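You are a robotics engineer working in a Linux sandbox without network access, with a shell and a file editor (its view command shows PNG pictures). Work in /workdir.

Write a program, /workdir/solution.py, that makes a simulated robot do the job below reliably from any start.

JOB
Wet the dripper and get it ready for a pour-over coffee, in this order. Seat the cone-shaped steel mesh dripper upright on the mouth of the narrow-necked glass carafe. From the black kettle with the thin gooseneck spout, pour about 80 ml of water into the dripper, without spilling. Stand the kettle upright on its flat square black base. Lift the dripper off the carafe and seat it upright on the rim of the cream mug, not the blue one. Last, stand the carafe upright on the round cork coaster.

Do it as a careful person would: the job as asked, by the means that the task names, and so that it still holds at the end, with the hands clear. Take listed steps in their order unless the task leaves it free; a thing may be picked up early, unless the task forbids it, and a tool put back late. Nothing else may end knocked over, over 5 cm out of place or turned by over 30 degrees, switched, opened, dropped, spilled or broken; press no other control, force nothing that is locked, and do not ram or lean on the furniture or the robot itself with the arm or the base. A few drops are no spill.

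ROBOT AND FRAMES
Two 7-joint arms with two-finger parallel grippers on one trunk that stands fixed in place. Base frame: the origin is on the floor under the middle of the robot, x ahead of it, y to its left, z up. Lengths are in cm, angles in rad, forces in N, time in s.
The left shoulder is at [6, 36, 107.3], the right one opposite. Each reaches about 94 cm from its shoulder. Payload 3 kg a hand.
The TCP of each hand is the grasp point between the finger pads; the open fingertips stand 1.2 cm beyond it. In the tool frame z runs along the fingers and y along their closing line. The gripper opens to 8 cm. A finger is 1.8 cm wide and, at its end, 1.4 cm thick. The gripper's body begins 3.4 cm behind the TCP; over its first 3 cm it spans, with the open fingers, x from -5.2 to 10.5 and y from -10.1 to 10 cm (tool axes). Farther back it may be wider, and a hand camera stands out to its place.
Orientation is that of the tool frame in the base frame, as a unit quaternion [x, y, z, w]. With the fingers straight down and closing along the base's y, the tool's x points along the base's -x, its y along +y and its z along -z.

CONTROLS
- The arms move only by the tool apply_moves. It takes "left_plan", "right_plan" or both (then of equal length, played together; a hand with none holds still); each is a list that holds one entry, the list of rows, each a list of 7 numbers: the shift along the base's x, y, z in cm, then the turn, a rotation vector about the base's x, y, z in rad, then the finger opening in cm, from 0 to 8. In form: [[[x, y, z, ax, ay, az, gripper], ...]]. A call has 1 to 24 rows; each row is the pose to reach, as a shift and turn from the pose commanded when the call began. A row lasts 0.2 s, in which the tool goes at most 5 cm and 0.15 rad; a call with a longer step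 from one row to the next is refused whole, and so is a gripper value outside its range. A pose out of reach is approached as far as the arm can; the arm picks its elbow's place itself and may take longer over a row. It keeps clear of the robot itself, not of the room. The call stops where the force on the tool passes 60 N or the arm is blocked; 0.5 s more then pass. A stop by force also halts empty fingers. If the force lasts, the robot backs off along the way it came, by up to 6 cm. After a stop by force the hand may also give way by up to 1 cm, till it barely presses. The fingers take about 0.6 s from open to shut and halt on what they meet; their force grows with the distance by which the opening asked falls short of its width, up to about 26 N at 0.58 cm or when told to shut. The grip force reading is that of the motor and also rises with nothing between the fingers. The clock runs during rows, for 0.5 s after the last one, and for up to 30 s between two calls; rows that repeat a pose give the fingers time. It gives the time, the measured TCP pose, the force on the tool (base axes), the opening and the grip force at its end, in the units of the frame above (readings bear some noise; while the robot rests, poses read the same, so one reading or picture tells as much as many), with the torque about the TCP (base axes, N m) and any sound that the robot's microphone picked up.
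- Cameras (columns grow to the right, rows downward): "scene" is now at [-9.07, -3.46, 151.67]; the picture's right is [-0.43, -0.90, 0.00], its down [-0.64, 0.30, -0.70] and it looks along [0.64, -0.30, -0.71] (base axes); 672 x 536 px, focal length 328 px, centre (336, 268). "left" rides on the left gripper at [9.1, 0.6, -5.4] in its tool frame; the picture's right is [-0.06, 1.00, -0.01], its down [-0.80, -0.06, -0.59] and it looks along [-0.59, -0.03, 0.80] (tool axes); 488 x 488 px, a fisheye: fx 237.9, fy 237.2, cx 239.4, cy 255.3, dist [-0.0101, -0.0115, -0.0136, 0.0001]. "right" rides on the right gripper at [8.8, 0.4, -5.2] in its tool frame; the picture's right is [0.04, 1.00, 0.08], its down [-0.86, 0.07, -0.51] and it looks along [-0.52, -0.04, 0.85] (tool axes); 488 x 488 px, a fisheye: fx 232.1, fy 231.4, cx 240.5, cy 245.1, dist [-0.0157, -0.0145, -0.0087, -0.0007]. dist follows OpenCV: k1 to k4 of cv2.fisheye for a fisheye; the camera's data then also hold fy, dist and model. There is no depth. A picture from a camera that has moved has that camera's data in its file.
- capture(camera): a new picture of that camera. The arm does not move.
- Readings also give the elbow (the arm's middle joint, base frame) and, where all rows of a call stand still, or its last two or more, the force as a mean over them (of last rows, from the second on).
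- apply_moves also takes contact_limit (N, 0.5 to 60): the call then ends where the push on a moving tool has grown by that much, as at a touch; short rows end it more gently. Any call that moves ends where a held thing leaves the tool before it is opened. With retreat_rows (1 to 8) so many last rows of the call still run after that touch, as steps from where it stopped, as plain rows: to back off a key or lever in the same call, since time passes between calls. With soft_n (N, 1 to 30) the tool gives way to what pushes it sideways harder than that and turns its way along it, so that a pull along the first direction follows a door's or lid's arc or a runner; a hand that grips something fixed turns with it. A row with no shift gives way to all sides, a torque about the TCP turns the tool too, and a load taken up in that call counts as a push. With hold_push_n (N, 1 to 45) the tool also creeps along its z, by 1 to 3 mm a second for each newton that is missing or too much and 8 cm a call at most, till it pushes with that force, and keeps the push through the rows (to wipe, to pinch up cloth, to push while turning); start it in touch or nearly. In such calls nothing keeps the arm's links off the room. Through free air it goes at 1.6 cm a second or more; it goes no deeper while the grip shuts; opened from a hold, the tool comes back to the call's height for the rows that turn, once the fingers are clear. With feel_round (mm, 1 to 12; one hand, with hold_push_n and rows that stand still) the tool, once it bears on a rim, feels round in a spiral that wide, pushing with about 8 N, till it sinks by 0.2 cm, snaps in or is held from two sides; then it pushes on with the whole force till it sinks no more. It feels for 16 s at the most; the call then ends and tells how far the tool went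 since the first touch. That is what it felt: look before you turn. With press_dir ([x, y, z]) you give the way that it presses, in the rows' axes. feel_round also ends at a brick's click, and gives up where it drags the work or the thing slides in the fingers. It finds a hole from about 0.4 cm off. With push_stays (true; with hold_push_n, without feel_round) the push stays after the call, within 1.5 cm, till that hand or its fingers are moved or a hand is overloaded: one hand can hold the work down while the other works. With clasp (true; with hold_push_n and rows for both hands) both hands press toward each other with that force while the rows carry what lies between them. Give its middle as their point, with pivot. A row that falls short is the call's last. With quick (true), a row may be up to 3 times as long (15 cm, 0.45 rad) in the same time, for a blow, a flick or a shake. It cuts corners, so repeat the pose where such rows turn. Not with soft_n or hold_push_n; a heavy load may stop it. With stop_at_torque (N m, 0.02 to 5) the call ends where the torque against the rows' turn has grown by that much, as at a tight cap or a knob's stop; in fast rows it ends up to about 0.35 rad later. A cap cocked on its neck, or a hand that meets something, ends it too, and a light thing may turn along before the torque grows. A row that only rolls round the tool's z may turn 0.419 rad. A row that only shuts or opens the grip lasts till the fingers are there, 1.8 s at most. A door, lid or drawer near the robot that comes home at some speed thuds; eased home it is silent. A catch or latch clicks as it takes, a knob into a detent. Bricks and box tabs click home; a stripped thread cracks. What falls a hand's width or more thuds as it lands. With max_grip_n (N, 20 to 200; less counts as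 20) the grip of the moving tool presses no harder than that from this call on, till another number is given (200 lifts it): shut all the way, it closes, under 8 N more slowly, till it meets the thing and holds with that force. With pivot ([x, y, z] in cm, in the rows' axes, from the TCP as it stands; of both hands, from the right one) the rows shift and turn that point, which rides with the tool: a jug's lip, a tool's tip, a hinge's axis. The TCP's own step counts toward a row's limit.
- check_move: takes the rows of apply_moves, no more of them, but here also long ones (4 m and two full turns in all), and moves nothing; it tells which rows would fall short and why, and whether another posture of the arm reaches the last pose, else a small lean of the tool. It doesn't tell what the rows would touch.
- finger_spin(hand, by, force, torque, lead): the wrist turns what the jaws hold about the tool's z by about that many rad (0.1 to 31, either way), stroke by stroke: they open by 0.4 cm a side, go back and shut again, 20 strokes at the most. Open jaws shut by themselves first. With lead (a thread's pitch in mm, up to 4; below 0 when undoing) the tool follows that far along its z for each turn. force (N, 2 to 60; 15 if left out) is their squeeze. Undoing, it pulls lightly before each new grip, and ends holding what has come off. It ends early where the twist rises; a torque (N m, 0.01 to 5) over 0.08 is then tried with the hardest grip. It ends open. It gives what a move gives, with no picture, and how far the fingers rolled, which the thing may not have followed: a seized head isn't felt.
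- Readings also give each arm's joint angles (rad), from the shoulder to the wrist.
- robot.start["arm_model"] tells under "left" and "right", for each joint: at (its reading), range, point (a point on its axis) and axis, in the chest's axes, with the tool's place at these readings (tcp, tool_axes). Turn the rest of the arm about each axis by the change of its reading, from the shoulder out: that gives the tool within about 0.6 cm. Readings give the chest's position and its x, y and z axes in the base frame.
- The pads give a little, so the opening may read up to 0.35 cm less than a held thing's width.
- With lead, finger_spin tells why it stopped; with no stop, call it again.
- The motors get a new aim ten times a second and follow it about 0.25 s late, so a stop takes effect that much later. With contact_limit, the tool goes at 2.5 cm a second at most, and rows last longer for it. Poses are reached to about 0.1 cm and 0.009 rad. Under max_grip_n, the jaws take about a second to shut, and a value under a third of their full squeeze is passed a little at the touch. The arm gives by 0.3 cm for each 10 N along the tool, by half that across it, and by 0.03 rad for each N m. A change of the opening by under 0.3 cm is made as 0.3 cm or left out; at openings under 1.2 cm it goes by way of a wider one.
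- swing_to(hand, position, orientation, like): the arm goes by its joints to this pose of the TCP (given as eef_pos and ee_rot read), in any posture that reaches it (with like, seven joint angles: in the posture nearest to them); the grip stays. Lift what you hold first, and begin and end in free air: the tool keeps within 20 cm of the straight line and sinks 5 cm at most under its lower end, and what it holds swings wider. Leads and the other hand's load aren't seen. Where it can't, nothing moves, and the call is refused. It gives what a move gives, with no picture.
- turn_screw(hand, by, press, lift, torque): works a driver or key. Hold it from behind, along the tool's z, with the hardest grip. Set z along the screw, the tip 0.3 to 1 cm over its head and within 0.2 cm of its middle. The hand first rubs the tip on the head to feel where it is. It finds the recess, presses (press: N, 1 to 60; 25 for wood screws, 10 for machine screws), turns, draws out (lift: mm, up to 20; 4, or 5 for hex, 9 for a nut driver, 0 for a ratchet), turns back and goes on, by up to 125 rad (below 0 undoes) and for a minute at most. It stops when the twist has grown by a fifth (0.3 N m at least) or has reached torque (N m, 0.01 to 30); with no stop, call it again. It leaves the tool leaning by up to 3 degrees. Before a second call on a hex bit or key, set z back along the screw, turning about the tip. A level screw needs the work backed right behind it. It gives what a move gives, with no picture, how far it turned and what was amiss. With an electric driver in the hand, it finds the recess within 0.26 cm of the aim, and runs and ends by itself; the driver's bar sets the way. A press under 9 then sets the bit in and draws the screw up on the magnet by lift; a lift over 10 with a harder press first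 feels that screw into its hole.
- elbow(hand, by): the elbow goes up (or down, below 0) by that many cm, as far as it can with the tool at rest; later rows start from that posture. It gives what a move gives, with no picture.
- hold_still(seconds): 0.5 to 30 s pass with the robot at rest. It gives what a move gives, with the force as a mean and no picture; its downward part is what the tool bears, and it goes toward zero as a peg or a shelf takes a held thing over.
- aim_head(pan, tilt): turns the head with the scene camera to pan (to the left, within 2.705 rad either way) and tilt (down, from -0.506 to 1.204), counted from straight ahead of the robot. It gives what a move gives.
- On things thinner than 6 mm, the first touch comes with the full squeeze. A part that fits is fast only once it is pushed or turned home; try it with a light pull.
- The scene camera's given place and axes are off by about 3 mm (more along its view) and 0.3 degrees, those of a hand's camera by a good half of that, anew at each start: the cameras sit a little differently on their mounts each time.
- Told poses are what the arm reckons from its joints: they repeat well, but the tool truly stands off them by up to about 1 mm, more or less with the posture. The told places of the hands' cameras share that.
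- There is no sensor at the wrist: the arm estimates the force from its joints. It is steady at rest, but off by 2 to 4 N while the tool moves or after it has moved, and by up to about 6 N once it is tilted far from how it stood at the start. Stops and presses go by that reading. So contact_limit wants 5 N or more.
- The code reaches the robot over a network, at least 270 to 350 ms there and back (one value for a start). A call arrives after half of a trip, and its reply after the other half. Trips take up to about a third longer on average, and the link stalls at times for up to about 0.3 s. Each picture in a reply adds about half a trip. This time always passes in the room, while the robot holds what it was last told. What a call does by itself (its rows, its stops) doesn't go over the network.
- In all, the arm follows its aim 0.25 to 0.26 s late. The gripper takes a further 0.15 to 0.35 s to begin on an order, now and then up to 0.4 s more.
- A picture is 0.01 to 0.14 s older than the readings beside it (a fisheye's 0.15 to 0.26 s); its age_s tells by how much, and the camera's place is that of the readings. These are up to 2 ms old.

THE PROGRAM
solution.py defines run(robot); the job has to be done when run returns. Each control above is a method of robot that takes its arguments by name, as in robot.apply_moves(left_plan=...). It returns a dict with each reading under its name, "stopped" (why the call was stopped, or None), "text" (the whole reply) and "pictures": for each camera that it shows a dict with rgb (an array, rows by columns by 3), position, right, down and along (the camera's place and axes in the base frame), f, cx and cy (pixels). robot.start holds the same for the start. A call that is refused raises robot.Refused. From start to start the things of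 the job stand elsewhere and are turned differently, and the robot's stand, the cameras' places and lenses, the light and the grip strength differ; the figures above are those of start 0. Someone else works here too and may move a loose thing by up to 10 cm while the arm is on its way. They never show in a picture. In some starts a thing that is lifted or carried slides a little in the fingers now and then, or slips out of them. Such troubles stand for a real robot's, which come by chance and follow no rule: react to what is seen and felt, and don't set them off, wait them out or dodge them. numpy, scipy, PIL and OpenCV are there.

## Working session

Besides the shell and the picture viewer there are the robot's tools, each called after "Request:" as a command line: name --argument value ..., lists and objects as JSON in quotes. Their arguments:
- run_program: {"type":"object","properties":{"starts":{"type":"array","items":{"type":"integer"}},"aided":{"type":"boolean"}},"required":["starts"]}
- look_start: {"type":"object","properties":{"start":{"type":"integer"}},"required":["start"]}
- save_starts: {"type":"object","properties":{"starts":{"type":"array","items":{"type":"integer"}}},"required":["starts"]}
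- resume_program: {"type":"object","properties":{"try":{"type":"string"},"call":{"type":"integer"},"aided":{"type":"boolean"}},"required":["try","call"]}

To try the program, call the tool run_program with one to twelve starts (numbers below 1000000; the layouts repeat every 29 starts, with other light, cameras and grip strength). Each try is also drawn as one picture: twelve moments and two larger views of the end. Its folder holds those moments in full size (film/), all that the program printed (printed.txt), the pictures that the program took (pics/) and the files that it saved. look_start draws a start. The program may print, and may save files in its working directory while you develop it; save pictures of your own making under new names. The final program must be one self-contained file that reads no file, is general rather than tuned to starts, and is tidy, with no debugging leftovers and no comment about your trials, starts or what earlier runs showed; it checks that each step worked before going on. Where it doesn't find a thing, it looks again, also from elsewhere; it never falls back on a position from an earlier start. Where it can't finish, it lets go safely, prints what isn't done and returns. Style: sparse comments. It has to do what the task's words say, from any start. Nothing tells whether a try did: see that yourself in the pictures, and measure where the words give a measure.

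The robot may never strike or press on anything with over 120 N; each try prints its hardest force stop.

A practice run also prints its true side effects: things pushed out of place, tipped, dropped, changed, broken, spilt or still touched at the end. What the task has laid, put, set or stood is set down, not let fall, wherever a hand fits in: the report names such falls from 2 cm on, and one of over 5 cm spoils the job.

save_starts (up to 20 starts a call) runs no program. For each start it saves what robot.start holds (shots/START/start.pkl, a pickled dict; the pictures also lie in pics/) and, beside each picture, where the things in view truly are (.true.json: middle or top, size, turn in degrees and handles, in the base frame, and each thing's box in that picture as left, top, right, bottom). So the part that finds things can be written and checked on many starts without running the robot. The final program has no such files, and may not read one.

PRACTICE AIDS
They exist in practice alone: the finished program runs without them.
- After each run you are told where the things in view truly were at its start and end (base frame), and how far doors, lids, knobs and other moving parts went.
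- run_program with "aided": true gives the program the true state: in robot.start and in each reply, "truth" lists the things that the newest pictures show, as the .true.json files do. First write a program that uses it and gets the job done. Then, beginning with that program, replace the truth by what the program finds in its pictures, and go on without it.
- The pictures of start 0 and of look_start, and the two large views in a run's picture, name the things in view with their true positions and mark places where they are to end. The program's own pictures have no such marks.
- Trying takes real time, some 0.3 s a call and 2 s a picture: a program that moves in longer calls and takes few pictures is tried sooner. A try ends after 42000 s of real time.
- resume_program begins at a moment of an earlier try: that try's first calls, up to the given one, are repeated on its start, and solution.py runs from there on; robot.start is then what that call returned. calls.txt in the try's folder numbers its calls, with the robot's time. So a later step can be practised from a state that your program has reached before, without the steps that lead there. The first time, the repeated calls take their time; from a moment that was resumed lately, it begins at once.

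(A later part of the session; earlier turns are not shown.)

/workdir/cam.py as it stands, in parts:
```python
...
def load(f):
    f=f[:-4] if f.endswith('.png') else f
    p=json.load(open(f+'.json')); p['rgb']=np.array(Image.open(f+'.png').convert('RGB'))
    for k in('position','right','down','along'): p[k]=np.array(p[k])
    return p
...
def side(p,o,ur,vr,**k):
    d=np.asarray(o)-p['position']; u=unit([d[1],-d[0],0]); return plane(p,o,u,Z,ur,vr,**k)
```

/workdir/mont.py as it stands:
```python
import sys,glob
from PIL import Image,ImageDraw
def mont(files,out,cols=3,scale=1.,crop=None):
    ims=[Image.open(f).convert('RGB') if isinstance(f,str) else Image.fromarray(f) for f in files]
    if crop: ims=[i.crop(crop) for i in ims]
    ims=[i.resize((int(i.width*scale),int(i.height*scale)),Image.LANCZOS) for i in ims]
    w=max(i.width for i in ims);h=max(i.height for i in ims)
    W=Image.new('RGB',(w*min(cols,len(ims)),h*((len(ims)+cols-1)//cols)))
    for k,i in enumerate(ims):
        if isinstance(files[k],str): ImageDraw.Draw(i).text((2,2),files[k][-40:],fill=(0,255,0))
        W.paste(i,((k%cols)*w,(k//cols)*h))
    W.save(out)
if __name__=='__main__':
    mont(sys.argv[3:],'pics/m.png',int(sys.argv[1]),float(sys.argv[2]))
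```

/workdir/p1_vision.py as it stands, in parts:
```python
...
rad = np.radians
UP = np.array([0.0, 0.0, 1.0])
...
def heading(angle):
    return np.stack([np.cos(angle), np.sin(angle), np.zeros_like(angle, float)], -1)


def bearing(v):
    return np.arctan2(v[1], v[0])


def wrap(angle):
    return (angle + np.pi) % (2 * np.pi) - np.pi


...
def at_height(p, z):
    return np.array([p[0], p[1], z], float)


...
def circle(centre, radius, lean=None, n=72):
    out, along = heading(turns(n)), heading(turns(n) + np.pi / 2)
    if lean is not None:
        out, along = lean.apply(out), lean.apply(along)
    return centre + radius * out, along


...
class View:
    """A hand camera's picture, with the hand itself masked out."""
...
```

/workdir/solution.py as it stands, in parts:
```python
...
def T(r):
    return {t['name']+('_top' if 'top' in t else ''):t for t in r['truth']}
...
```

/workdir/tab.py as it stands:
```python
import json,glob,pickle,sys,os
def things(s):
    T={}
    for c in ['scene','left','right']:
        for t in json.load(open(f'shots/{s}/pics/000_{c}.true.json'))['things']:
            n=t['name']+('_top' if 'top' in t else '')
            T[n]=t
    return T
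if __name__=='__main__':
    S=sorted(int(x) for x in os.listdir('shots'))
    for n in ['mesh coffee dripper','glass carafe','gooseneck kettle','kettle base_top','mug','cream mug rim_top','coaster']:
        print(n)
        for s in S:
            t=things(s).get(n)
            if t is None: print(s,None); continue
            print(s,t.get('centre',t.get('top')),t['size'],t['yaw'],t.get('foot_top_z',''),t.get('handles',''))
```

View /workdir/start0/pics/000_scene.png

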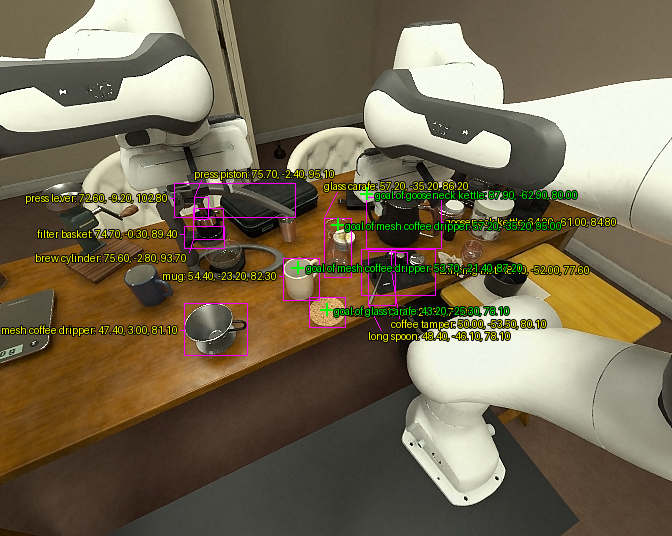

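View /workdir/runs/008_start0/film.png

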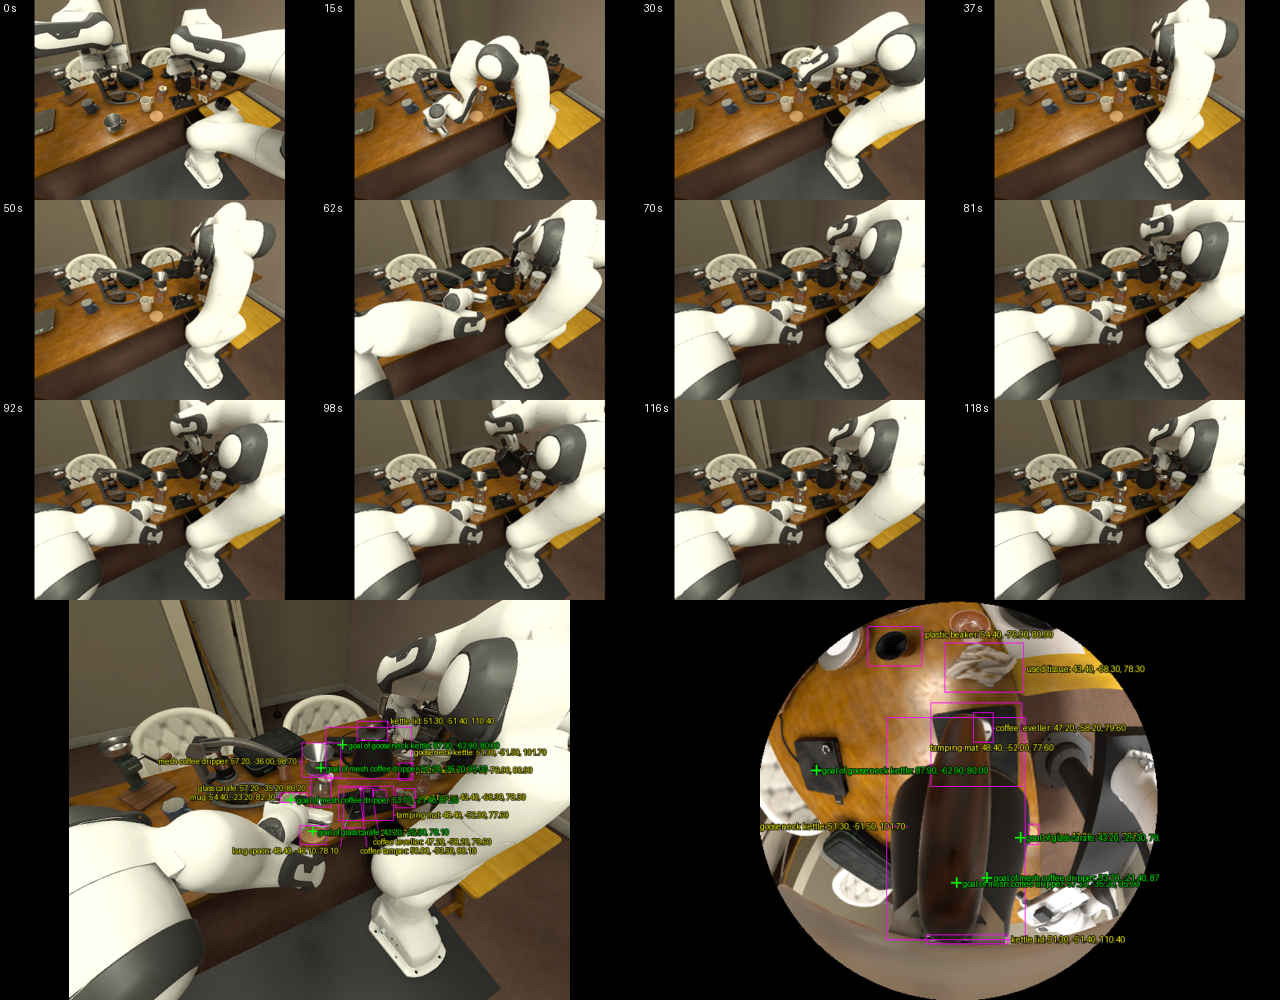

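```bash
cd /workdir && python -c "
import pickle
from mont import mont
L=pickle.load(open('runs/008_start0/log.pkl','rb'))
print([(i,p['cam'],p['tag']) for i,p in enumerate(L)])
mont([L[i]['rgb'] for i in (0,3,4,5,7,8)],'pics/m.png',3)
print(L[0].keys(), L[0]['read'])
"; python tab.py | head -40; nproc
```

```text
[(0, 'right', ''), (1, 'right', ''), (2, 'right', ''), (3, 'right', ''), (4, 'right', ''), (5, 'right', ''), (6, 'right', ''), (7, 'right', ''), (8, 'left', 'base'), (9, 'scene', ''), (10, 'left', '12'), (11, 'left', '14'), (12, 'left', '16'), (13, 'left', '18'), (14, 'left', '20'), (15, 'left', '22'), (16, 'left', '24'), (17, 'left', '26'), (18, 'left', '28'), (19, 'left', '30'), (20, 'left', '32'), (21, 'left', '34'), (22, 'left', '36'), (23, 'left', '38'), (24, 'left', '40'), (25, 'left', '42'), (26, 'left', '44'), (27, 'left', '46'), (28, 'left', 'end'), (29, 'left', 'end2'), (30, 'scene', '')]
dict_keys(['position', 'right', 'down', 'along', 'f', 'cx', 'cy', 'fy', 'dist', 'model', 'age_s', 'rgb', 'tag', 'cam', 'truth', 'read']) {'stopped': None, 'text': 'taken', 'taken': ''}
mesh coffee dripper
0 [47.4, 3.0, 81.1] [14.6, 11.0, 7.4] -109.0 [77.4, 84.8] [[45.2, -3.4, 82.1]]
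1 [48.8, 8.6, 78.0] [14.0, 10.6, 7.0] 88.0 [74.4, 81.5] [[49.0, 15.1, 78.9]]
2 [36.4, 18.1, 76.2] [13.8, 10.5, 7.0] -117.0 [72.7, 79.7] [[33.6, 12.3, 77.1]]
3 [37.5, 11.8, 80.1] [14.4, 10.9, 7.3] 9.0 [76.5, 83.8] [[44.1, 12.9, 81.1]]
4 [39.5, -3.5, 77.8] [14.2, 10.7, 7.1] 27.0 [74.2, 81.4] [[45.4, -0.5, 78.7]]
5 [40.5, 6.4, 76.3] [13.9, 10.5, 7.0] -136.0 [72.8, 79.8] [[35.8, 1.9, 77.3]]
6 [44.7, -6.4, 78.7] [14.2, 10.7, 7.1] 3.0 [75.1, 82.3] [[51.4, -6.1, 79.6]]
7 [42.4, 12.5, 77.6] [13.9, 10.5, 7.0] -137.0 [74.1, 81.1] [[37.7, 8.0, 78.5]]
8 [41.3, 7.8, 76.5] [14.0, 10.6, 7.0] -10.0 [73.0, 80.0] [[47.7, 6.7, 77.4]]
9 [46.9, 8.0, 76.4] [13.9, 10.5, 7.0] 88.0 [72.9, 79.9] [[47.1, 14.4, 77.3]]
10 [33.8, 12.1, 79.2] [14.4, 10.9, 7.3] -101.0 [75.6, 82.8] [[32.5, 5.5, 80.2]]
11 [42.6, -2.7, 76.5] [13.8, 10.4, 7.0] -36.0 [73.1, 80.0] [[47.8, -6.5, 77.4]]
12 [43.3, 3.7, 76.8] [13.9, 10.5, 7.0] -82.0 [73.3, 80.3] [[44.2, -2.7, 77.8]]
13 [41.2, 1.6, 80.8] [14.4, 10.9, 7.3] -80.0 [77.2, 84.5] [[42.4, -5.0, 81.8]]
14 [40.5, -4.6, 81.2] [14.6, 11.0, 7.3] -110.0 [77.5, 84.9] [[38.2, -11.0, 82.1]]
15 [44.2, -11.5, 76.8] [13.8, 10.4, 6.9] -113.0 [73.3, 80.3] [[41.7, -17.4, 77.7]]
16 [42.5, 9.8, 78.4] [14.2, 10.7, 7.1] 2.0 [74.8, 82.0] [[49.1, 10.1, 79.3]]
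17 [41.0, 6.8, 78.7] [14.2, 10.7, 7.1] -53.0 [75.2, 82.3] [[45.0, 1.6, 79.7]]
18 [38.5, 4.0, 80.5] [14.4, 10.9, 7.3] 33.0 [76.9, 84.1] [[44.1, 7.7, 81.5]]
19 [45.3, 0.6, 76.5] [13.8, 10.4, 7.0] -142.0 [73.1, 80.0] [[40.3, -3.4, 77.4]]
20 [42.9, 7.9, 80.9] [14.5, 11.0, 7.3] -132.0 [77.2, 84.5] [[38.3, 2.9, 81.8]]
21 [44.8, -5.0, 75.7] [13.8, 10.4, 7.0] -101.0 [72.2, 79.2] [[43.6, -11.4, 76.6]]
22 [38.7, 1.3, 77.7] [14.2, 10.7, 7.1] -136.0 [74.1, 81.2] [[34.0, -3.3, 78.6]]
23 [42.8, 10.2, 80.8] [14.4, 10.9, 7.3] -180.0 [77.2, 84.4] [[36.0, 10.2, 81.8]]
24 [44.9, -2.8, 80.0] [14.5, 10.9, 7.3] -2.0 [76.4, 83.7] [[51.6, -3.0, 81.0]]
25 [50.7, 4.8, 78.0] [14.2, 10.7, 7.1] 84.0 [74.4, 81.5] [[51.4, 11.4, 78.9]]
26 [37.9, 6.2, 77.2] [13.8, 10.4, 7.0] 74.0 [73.8, 80.7] [[39.8, 12.4, 78.1]]
27 [39.3, 15.3, 78.1] [14.2, 10.7, 7.1] 116.0 [74.6, 81.7] [[36.4, 21.2, 79.1]]
28 [43.0, 9.4, 76.0] [13.8, 10.4, 7.0] 147.0 [72.5, 79.4] [[37.6, 13.0, 76.9]]
29 [47.4, 3.0, 81.1] [14.6, 11.0, 7.4] -109.0 [77.4, 84.8] [[45.2, -3.4, 82.1]]
30 [48.8, 8.6, 78.0] [14.0, 10.6, 7.0] 88.0 [74.4, 81.5] [[49.0, 15.1, 78.9]]
31 [36.4, 18.1, 76.2] [13.8, 10.5, 7.0] -117.0 [72.7, 79.7] [[33.6, 12.3, 77.1]]
58 [47.4, 3.0, 81.1] [14.6, 11.0, 7.4] -109.0 [77.4, 84.8] [[45.2, -3.4, 82.1]]
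glass carafe
0 [57.2, -35.2, 86.2] [8.4, 8.2, 17.6] -82.0 [77.4, 95.0] 
1 [59.8, -27.5, 82.9] [8.1, 7.9, 16.8] -95.0 [74.4, 91.3] 
2 [51.7, -27.1, 81.1] [8.0, 7.8, 16.6] -91.0 [72.7, 89.4] 
3 [46.2, -30.2, 85.2] [8.3, 8.1, 17.4] -96.0 [76.5, 93.9] 
4 [45.3, -42.4, 82.8] [8.2, 8.0, 17.1] -97.0 [74.2, 91.3] 
2
```

View /workdir/pics/m.png

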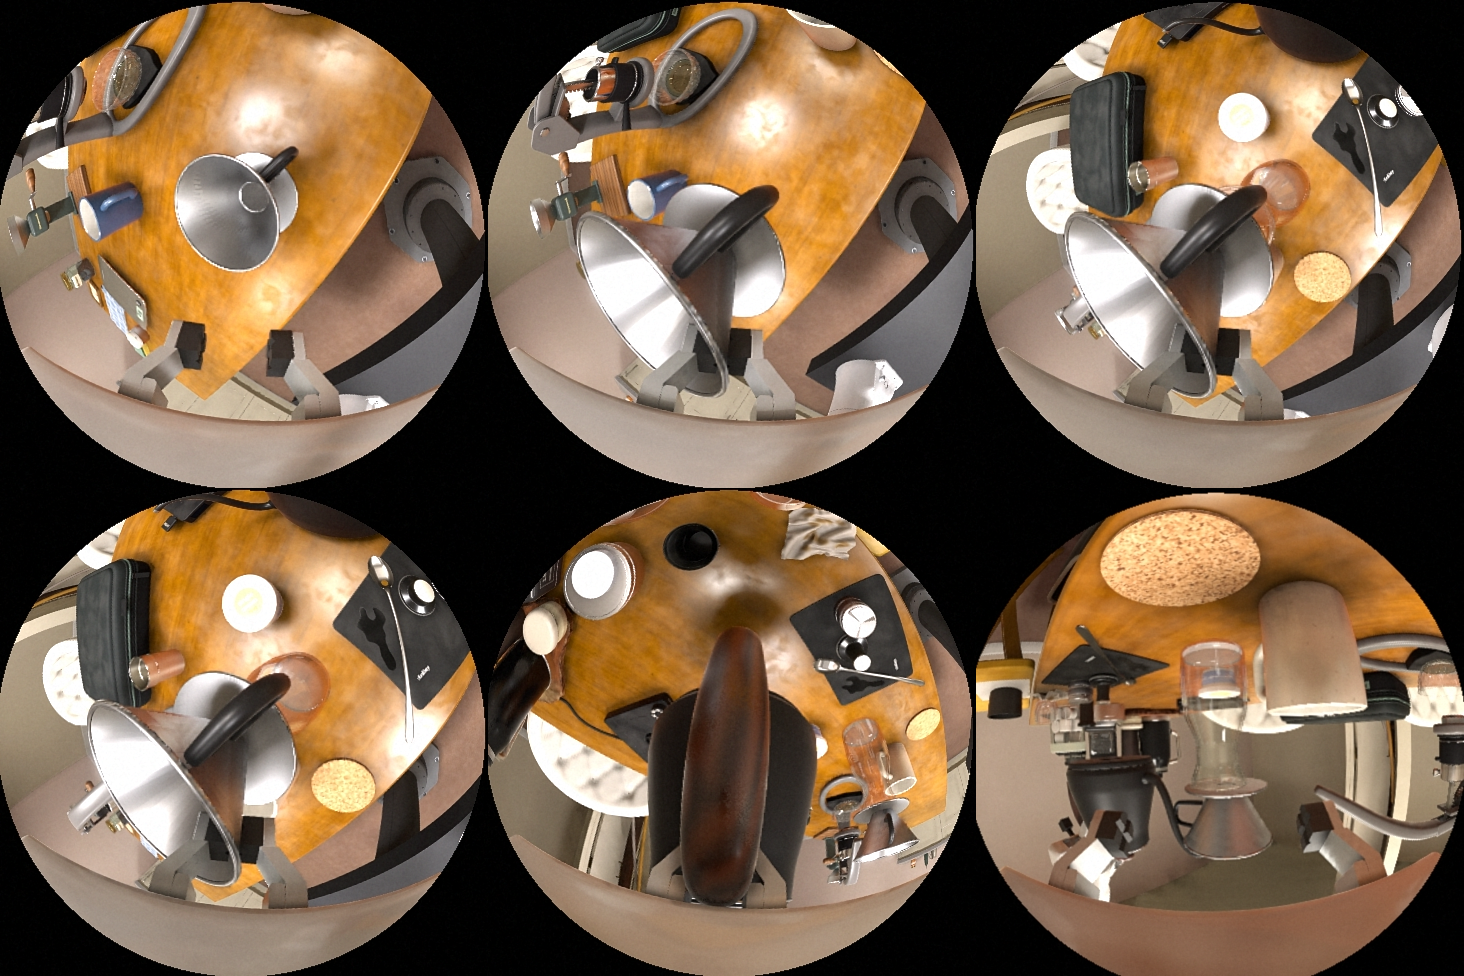

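```bash
cd /workdir && cat tab.py; cat > lay.py <<'E'
import json,glob,numpy as np,cv2
def layout(n):
    t={}
    for f in glob.glob(f'shots/{n}/pics/*.true.json'):
        for x in json.load(open(f))['things']: t[x['name']+('_top' if 'top' in x else '')]=x
    return t
if __name__=='__main__':
    from mont import mont
    ims=[]
    for n in range(29):
        t=layout(n); k=2.2; im=np.full((200,300,3),255,np.uint8)
        P=lambda p:(int((35-p[1])*k),int((110-p[0])*k))
        for m,x in t.items():
            if 'top' in x:
                if m=='kettle base_top': cv2.circle(im,P(x['top']),int(8*k),(0,0,255),1)
                continue
            if 'size' not in x:
                if 'handles' in x: cv2.line(im,P(x['pivot']),P(x['handles'][0]),(255,0,255),2)
                continue
            a=np.radians(x['yaw']); u=np.array([np.cos(a),np.sin(a)])*x['size'][0]/2; v=np.array([-np.sin(a),np.cos(a)])*x['size'][1]/2; c=np.array(x['centre'][:2])
            col={'mesh coffee dripper':(255,0,0),'glass carafe':(0,160,0),'gooseneck kettle':(0,0,0),'coaster':(200,120,0),'mug':(0,180,200)}.get(m,(150,150,150))
            cv2.polylines(im,[np.array([P(c+u+v),P(c+u-v),P(c-u-v),P(c-u+v)])],True,col,1)
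            if col[0]==150 and x['size'][2]>4: cv2.putText(im,'%d'%x['size'][2],tuple(np.array(P(c))+[-5,4]),0,.3,(80,80,80))
        cv2.putText(im,str(n),(2,12),0,.45,(255,0,0)); cv2.rectangle(im,(0,0),(299,199),(0,0,0)); ims.append(im)
    mont(ims,'pics/m.png',5)
E
python lay.py; python -c "
from lay import *
for n in range(29):
    t=layout(n); print(n,[ (t[k]['top'][:2] if k in t else None) for k in('carafe mouth_top','cream mug rim_top','coaster_top','kettle base_top')],t['gooseneck kettle']['centre'][:2],t['gooseneck kettle']['yaw']+180, t['mug']['yaw'] if 'mug' in t else None)
"
```

```text
import json,glob,pickle,sys,os
def things(s):
    T={}
    for c in ['scene','left','right']:
        for t in json.load(open(f'shots/{s}/pics/000_{c}.true.json'))['things']:
            n=t['name']+('_top' if 'top' in t else '')
            T[n]=t
    return T
if __name__=='__main__':
    S=sorted(int(x) for x in os.listdir('shots'))
    for n in ['mesh coffee dripper','glass carafe','gooseneck kettle','kettle base_top','mug','cream mug rim_top','coaster']:
        print(n)
        for s in S:
            t=things(s).get(n)
            if t is None: print(s,None); continue
            print(s,t.get('centre',t.get('top')),t['size'],t['yaw'],t.get('foot_top_z',''),t.get('handles',''))
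0 [[57.2, -35.2], [53.7, -21.4], [43.2, -25.3], [87.9, -62.9]] [64.9, -61.0] 41.0 -69.0
1 [[59.8, -27.5], [56.4, -14.6], [46.3, -17.9], [90.3, -52.9]] [67.9, -53.0] 42.0 -86.0
2 [[51.7, -27.1], [51.8, -12.9], [38.1, -7.9], [83.0, -51.6]] [60.9, -52.0] 40.0 -78.0
3 [[46.2, -30.2], [46.0, -14.0], [34.8, -19.9], [79.8, -55.3]] [57.1, -55.5] 44.0 -95.0
4 [[45.3, -42.4], [45.0, -31.2], [32.9, -30.6], [70.4, -75.1]] [47.6, -70.8] 31.0 -114.0
5 [[52.2, -35.5], [53.0, -21.9], [38.9, -29.1], [83.7, -62.1]] [61.7, -59.8] 50.0 -88.0
6 [[53.7, -35.3], [53.0, -19.8], [42.6, -27.1], [82.5, -64.4]] [59.9, -61.7] 37.0 -77.0
7 [[52.9, -30.0], [52.7, -15.6], [41.6, -17.8], [84.8, -56.4]] [62.8, -55.0] 44.0 -82.0
8 [[47.2, -38.2], [40.8, -9.9], [36.0, -28.6], [74.9, -67.5]] [53.9, -63.6] 35.0 -133.0
9 [[56.2, -34.2], [53.1, -22.1], [43.5, -26.5], [86.1, -60.8]] [64.8, -60.5] 28.0 -126.0
10 [[43.8, -27.9], [34.5, -4.7], [31.7, -18.2], [72.0, -58.3]] [49.1, -56.7] 30.0 None
11 [[54.0, -30.9], [52.5, -17.4], [40.5, -21.0], [82.8, -57.8]] [61.6, -56.9] 33.0 None
12 [[50.8, -26.9], [50.8, -12.6], [36.8, -15.2], [81.1, -52.7]] [59.7, -52.1] 31.0 -99.0
13 [[49.4, -35.0], [48.2, -20.6], [35.4, -26.7], [77.9, -65.4]] [54.6, -63.6] 32.0 -104.0
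14 [[55.5, -31.5], [52.8, -17.2], [40.8, -21.7], [88.4, -57.2]] [66.8, -56.8] 45.0 -90.0
15 [[44.8, -41.9], [46.1, -28.8], [36.3, -32.5], [70.8, -72.7]] [49.3, -68.0] 30.0 -137.0
16 [[51.2, -40.9], [55.1, -26.1], [40.4, -18.7], [81.1, -69.9]] [58.4, -66.3] 37.0 None
17 [[55.4, -32.2], [55.3, -19.1], [41.7, -19.5], [87.7, -58.6]] [64.5, -59.4] 44.0 -97.0
18 [[48.5, -36.3], [47.6, -20.4], [37.0, -21.3], [78.6, -65.1]] [56.0, -62.0] 38.0 -85.0
19 [[55.2, -38.7], [54.5, -23.6], [44.2, -21.4], [84.9, -65.2]] [63.2, -63.5] 33.0 None
20 [[49.3, -42.6], [53.0, -28.8], [37.6, -29.8], [77.4, -74.3]] [56.2, -69.9] 16.0 -136.0
21 [[52.8, -31.9], [50.5, -19.1], [40.2, -25.5], [85.3, -56.9]] [62.7, -57.2] 46.0 -84.0
22 [[48.7, -33.3], [47.0, -18.3], [36.8, -23.7], [76.0, -62.9]] [52.9, -60.3] 35.0 None
23 [[40.5, -27.8], [50.9, -19.1], [37.2, -12.9], [82.1, -61.8]] [60.0, -61.4] 34.0 -128.0
24 [[49.4, -43.7], [49.5, -29.9], [45.7, -17.3], [76.1, -75.6]] [53.2, -71.9] 28.0 None
25 [[52.2, -42.7], [41.8, -22.7], [41.3, -34.5], [80.2, -74.4]] [58.3, -70.9] 25.0 -135.0
26 [[50.1, -28.5], [46.0, -9.7], [37.3, -21.3], [79.9, -56.1]] [57.3, -54.3] 44.0 None
27 [[50.1, -36.2], [52.5, -20.2], [37.4, -21.9], [77.9, -65.6]] [55.6, -62.1] 37.0 -105.0
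28 [[51.1, -39.9], [54.3, -27.4], [40.5, -31.2], [80.4, -68.8]] [58.1, -65.2] 46.0 None
```

View /workdir/pics/m.png

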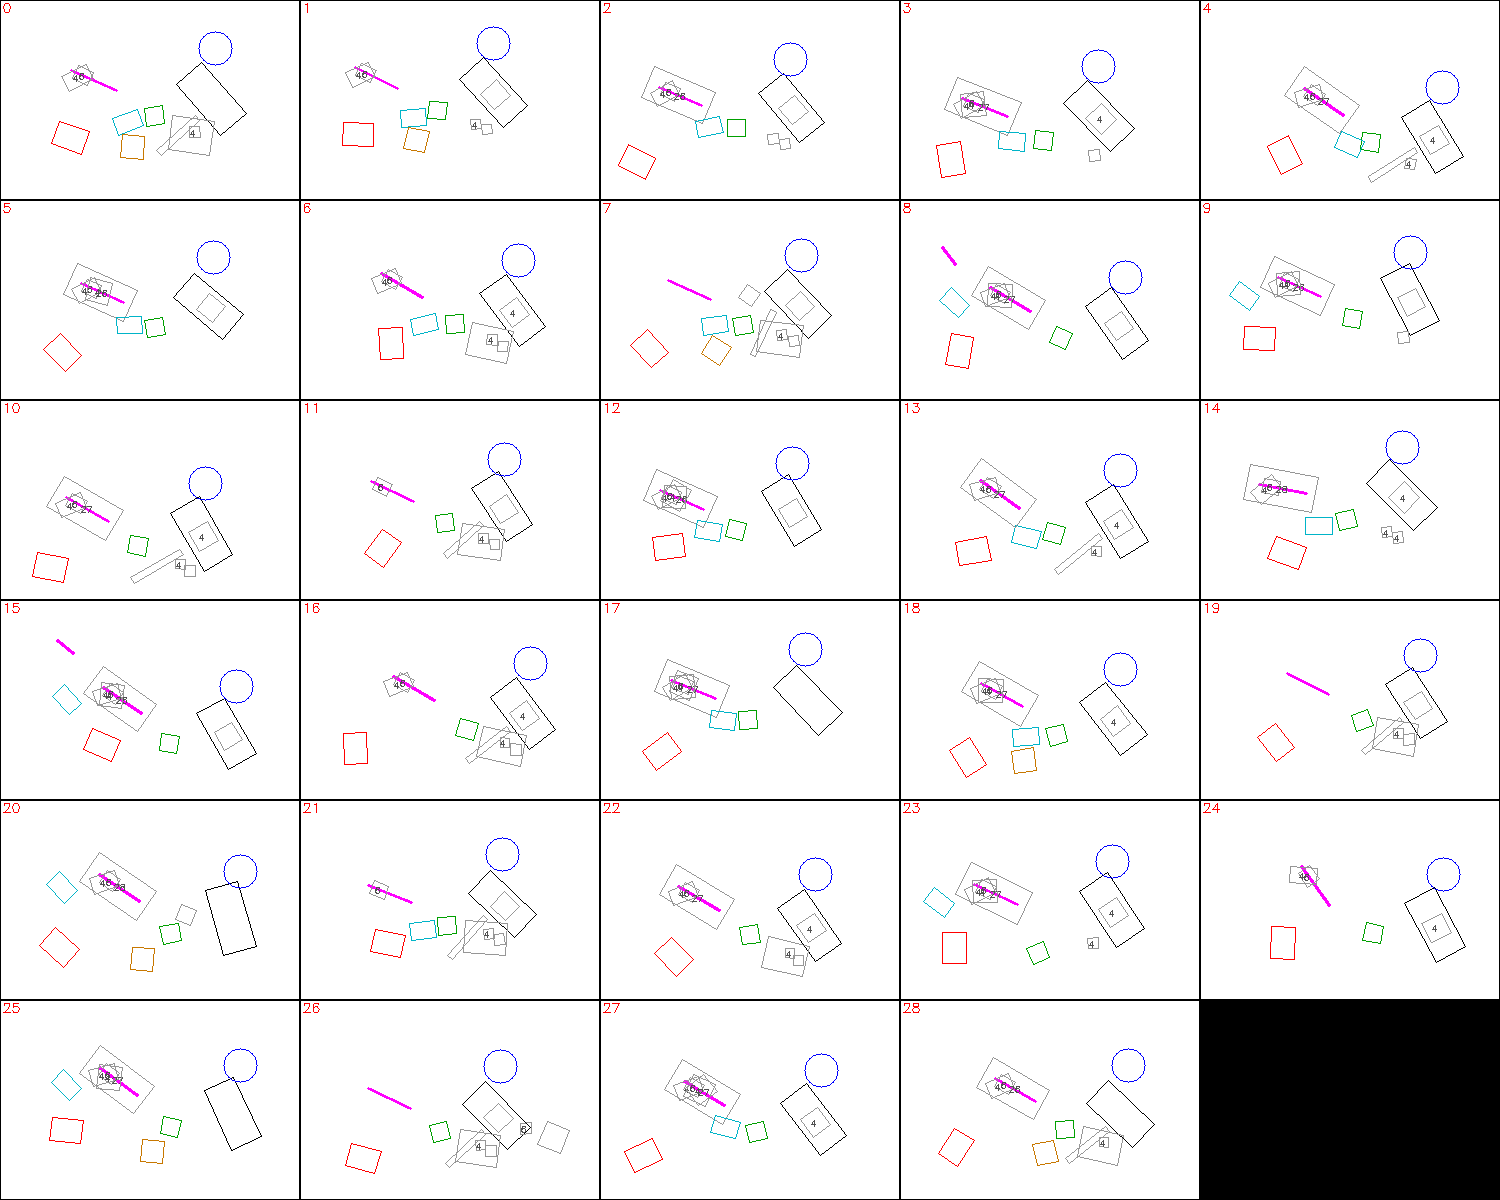

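```bash
cd /workdir && cat > t3.py <<'E'
import pickle,numpy as np,cv2
from cam import *
from mont import mont
L=pickle.load(open('runs/008_start0/log.pkl','rb'))
o=np.array([57.2,-35.2,77.4])
print(L[8]['position']-o)
S=lambda p: side(p,o,(-7,7),(-3,9),ppc=20,grid=False).astype(np.float32)
b=(S(L[12])+S(L[13])+S(L[14]))/3
ims=[];ds=[]
for i in (19,21,22,23,24,26):
    a=S(L[i]); g=np.median((a/(b+1)).reshape(-1,3),0)
    ims.append(a.astype(np.uint8)); ds.append(np.clip(128+5*(a/g-b),0,255).astype(np.uint8))
S=lambda p: side(p,o,(-10,14),(5,33),ppc=10,grid=False)
mont(ims+ds+[S(L[i]) for i in (19,20,21,22,24,26)],'pics/m.png',6)
E
python t3.py
```

```text
[-22.38  19.43  11.74]
```

View /workdir/pics/m.png

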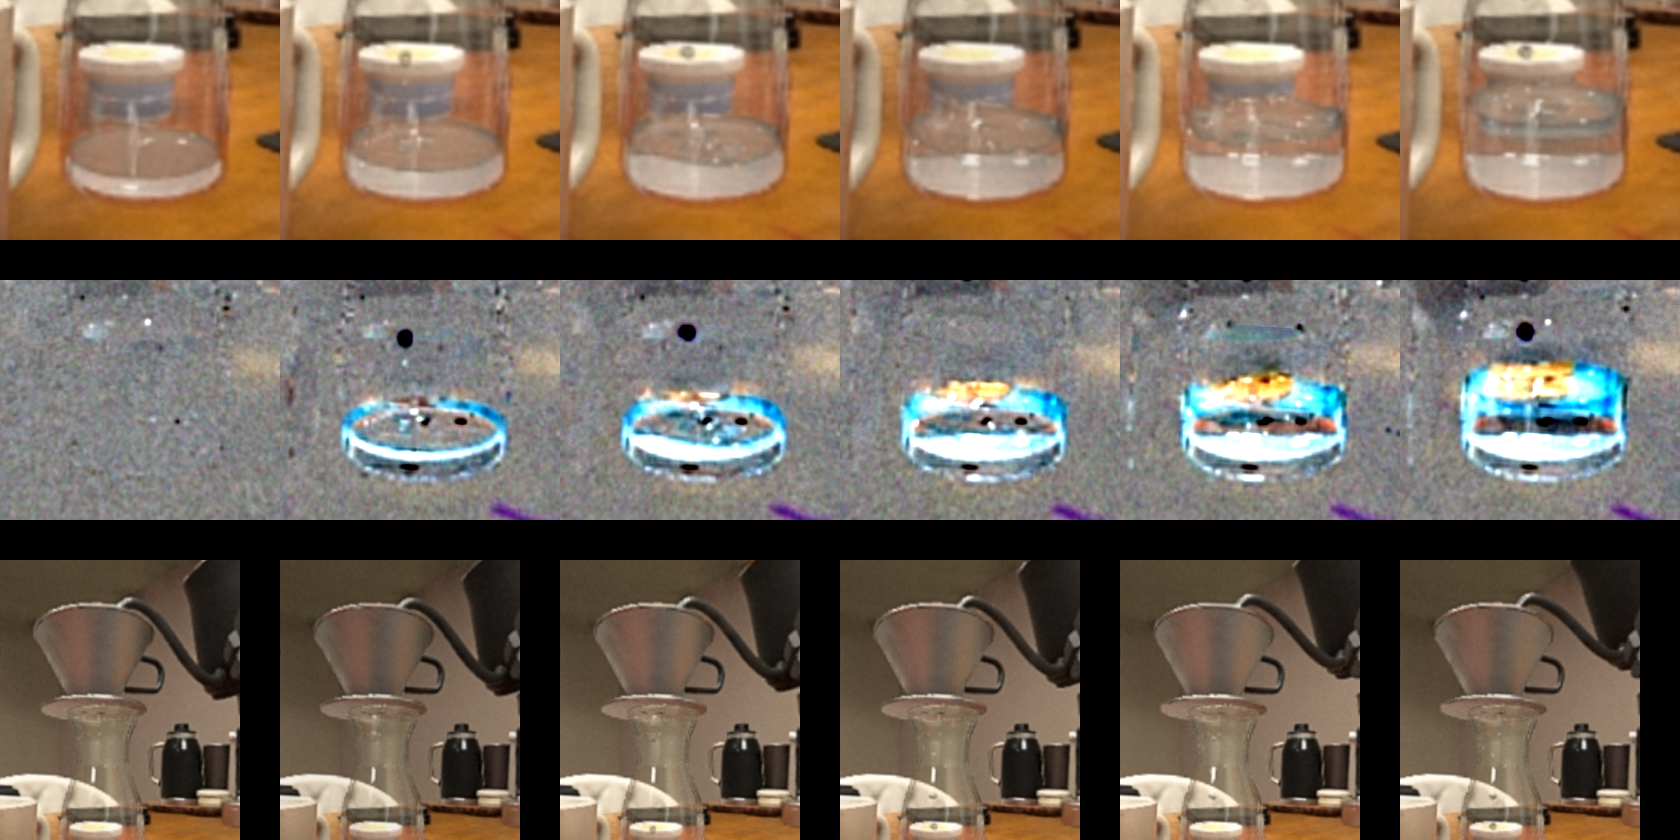

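```bash
cd /workdir
cat > p2_arm.py <<'E'


# ---------------------------------------------------------------- arms

class Trouble(Exception):
    """A step that cannot be finished."""


def spin(angle, axis=UP):
    return Rot.from_rotvec(angle * np.asarray(axis, float))


def hand_pose(yaw, pitch=np.pi / 2):
    """Fingers toward yaw and pitch below level, closing on a level line; the camera trails them."""
    z, y = heading(yaw) * np.cos(pitch) - UP * np.sin(pitch), heading(yaw + np.pi / 2)
    return Rot.from_matrix(np.c_[np.cross(y, z), y, z])


def rim_pinch(side):
    """Fingers along the dripper's wall, on the side that faces this way."""
    return spin(WALL_SLOPE, heading(side + np.pi / 2)) * hand_pose(side - np.pi / 2)


class Arm:
    def __init__(self, robot, side):
        self.robot, self.side = robot, side
        self.shoulder = np.array([6.0, 36.0 if side == "left" else -36.0, 107.3])
        self.mid_yaw = rad(-60 if side == "left" else 60)
        self.mount = np.zeros(6)
        self.opening = 8.0
        self.read(robot.start)

    def read(self, reply):
        self.pos = np.array(reply[f"{self.side}_eef_pos"], float)
        self.rot = Rot.from_quat(reply[f"{self.side}_ee_rot"])
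        self.width = reply[f"{self.side}_gripper_width"]
        self.force = np.array(reply[f"{self.side}_wrist_force"], float)
        self.stopped = reply.get("stopped")

    @property
    def ahead(self):
        return self.rot.apply(UP)

    def to_tool(self, points):
        return self.rot.inv().apply(points - self.pos)

    def to_base(self, points):
        return self.pos + self.rot.apply(points)

    def _yaw(self, rot):
        return wrap(bearing(rot.apply([0, 1, 0])) - np.pi / 2 - self.mid_yaw)

    def _rows(self, poses):
        rows = [[*(pos - self.pos), *(rot * self.rot.inv()).as_rotvec(), self.opening] for pos, rot in poses]
        return {f"{self.side}_plan": [np.array(rows).tolist()]}

    def _path(self, pos, rot, step, turn, point):
        """Poses that take a point of the tool along a line, turning the way that the wrist allows."""
        yaw = self._yaw(rot) - self._yaw(self.rot)
        lean = (spin(-yaw) * rot * self.rot.inv()).as_rotvec()
        start, end = self.to_base(point), pos + rot.apply(point)
        angle = abs(yaw) + np.linalg.norm(lean)
        length = np.linalg.norm(end - start) + angle * np.linalg.norm(point)
        shares = np.linspace(0, 1, 2 + int(max(length / step, angle / turn)))[1:]
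        rots = [spin(t * yaw) * spin(t, lean) * self.rot for t in shares]
        return [(start + t * (end - start) - r.apply(point), r) for t, r in zip(shares, rots)]

    def try_move(self, pos, rot=None, step=4.0, turn=0.13, point=np.zeros(3), **options):
        """Moves to a pose and tells whether the hand got there unhindered."""
        rot = self.rot if rot is None else rot
        poses = self._path(pos, rot, step, turn, point)
        for k in range(0, len(poses), 24):
            part = poses[k:k + 24]
            self.read(self.robot.apply_moves(**self._rows(part), **options))
            miss, twist = np.linalg.norm(part[-1][0] - self.pos), (part[-1][1] * self.rot.inv()).magnitude()
            if self.stopped or miss > 0.8 or twist > 0.06:
                return False
        return True

    def move(self, pos, rot=None, **options):
        if not self.try_move(pos, rot, **options):
            raise Trouble(f"the {self.side} hand could not get to {np.round(pos)} ({self.stopped or 'out of reach'})")

    def grip(self, opening):
        self.opening = float(opening)
        self.read(self.robot.apply_moves(**self._rows([(self.pos, self.rot)] * 4)))

    def rest(self, seconds):
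        self.read(self.robot.hold_still(seconds=seconds))

    def look(self):
        picture = self.robot.capture(camera=self.side)["pictures"][self.side]
        return View(picture, self.pos, self.rot, self.width, self.mount)
E
cat > dev.py <<'E'


# ================= dev wrapper
import pickle as _pk, traceback as _tb
np.set_printoptions(precision=2,suppress=True,linewidth=200)
class Rec:
    def __init__(s,r):
        s._r=r; s.start=r.start; s.Refused=r.Refused; s.log=[]; s.T={}; s.n=0; s.t=0; s.last=r.start; s.tag=''; s.calls=[]; s.upd(r.start)
    def upd(s,rep):
        s.now={t['name']+('_top' if 'top' in t else ''):t for t in rep.get('truth') or []}; s.T.update(s.now)
    def __getattr__(s,n):
        f=getattr(s._r,n)
        def g(**k):
            rep=f(**k); s.n+=1
            if n=='capture':
                s.upd(rep); c=k['camera']; p=dict(rep['pictures'][c]); p.update(cam=c,n=s.n,t=s.t,T=dict(s.T),now=s.now,tag=s.tag,read={a:b for a,b in s.last.items() if a not in('pictures','truth','arm_model','text')}); s.log.append(p)
            elif 't' in rep:
                s.t=rep['t']; s.last=rep; s.calls.append((s.n,{a:b for a,b in rep.items() if a not in('pictures','truth','text')}))
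                if rep.get('stopped'): print('   #%d stop:'%s.n,str(rep['stopped'])[:90],rep['right_wrist_force'])
                for a in rep:
                    if 'sound' in a or 'hear' in a: print('   #%d'%s.n,a,rep[a])
            return rep
        return g
def true_top(T,name):
    try:
        s=T['gooseneck kettle']['size'][0]/30.7
        if name=='dripper':
            d=T['mesh coffee dripper']; return np.array(d['centre'])-1.8*s*heading(rad(d['yaw']))+UP*3.55*s
        if name=='kettle':
            k=T['gooseneck kettle']; return np.array(k['centre'])+1.4*s*heading(rad(k['yaw']))+UP*7.35*s
        return np.array(T[dict(carafe='carafe mouth_top',mug='cream mug rim_top',coaster='coaster_top',base='kettle base_top')[name]]['top'])-UP*(0 if name=='base' else .13)
    except KeyError: return np.full(3,np.nan)
_run=run
def run(robot):
    global REC
    REC=Rec(robot)
    try: _run(REC)
    except Exception: _tb.print_exc(file=__import__('sys').stdout)
    for p in REC.log: p['rgb']=cv2.imencode('.png',np.asarray(p['rgb']))[1]
    _pk.dump(REC.log,open('log.pkl','wb')); _pk.dump(REC.calls,open('calls.pkl','wb'))
E
cat > body.py <<'E'
WALL_SLOPE=rad(26)
def run(robot):
    L,R=Arm(robot,'left'),Arm(robot,'right')
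    L.move(at_height(L.pos,122)); L.move(np.array([32,50,122.])); R.move(at_height(R.pos,118))
    z0=robot.T['gooseneck kettle']['foot_top_z'][0]
    robot.tag='survey'
    for y in (-62,-38,-14,10): R.move(np.array([42,y,118.]),hand_pose(0)); R.look()
    for x,y in ((54,4),(58,-20),(62,-42),(66,-62)): R.move(np.array([x,y,z0+34]),hand_pose(0)); R.look()
    c=np.mean([true_top(robot.T,n) for n in('mug','carafe','coaster')],0)
    robot.tag='cal'
    for rot in (hand_pose(rad(-40)),hand_pose(0,rad(62)),rim_pinch(rad(130)),hand_pose(rad(60)),rim_pinch(rad(200)),hand_pose(rad(150)),hand_pose(rad(150),rad(115))):
        R.move(at_height(c,z0+34)-14*at_height(rot.apply(UP),0),rot); R.look(); print(robot.last['right_joint angles'])
    R.move(at_height(c,z0+34),hand_pose(0))
    r=robot.check_move(**R._rows([(R.pos+[0,0,5],R.rot),(R.pos+[70,0,5],R.rot),(R.pos+[0,0,5],hand_pose(0,rad(-30)))])); print(r)
    r=robot.check_move(**R._rows([(R.pos+[0,0,5],R.rot)])); print(r)
    print(L.try_move(np.array([110,50,122.])),L.pos,robot.last['text'][:300])
    print(L.try_move(L.pos-[10,0,0]),L.pos)
E
cat > mk.sh <<'E'
#!/bin/bash
cd /workdir
if [ "$1" = final ]; then cat p1_vision.py p2_arm.py p3_job.py > solution.py
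elif [ -n "$1" ]; then cat p1_vision.py p2_arm.py "$@" dev.py > solution.py
else cat p1_vision.py p2_arm.py p3_job.py hooks.py dev.py > solution.py; fi
python -m py_compile solution.py
E
chmod +x mk.sh; ./mk.sh body.py
```

```text
(no output)
```

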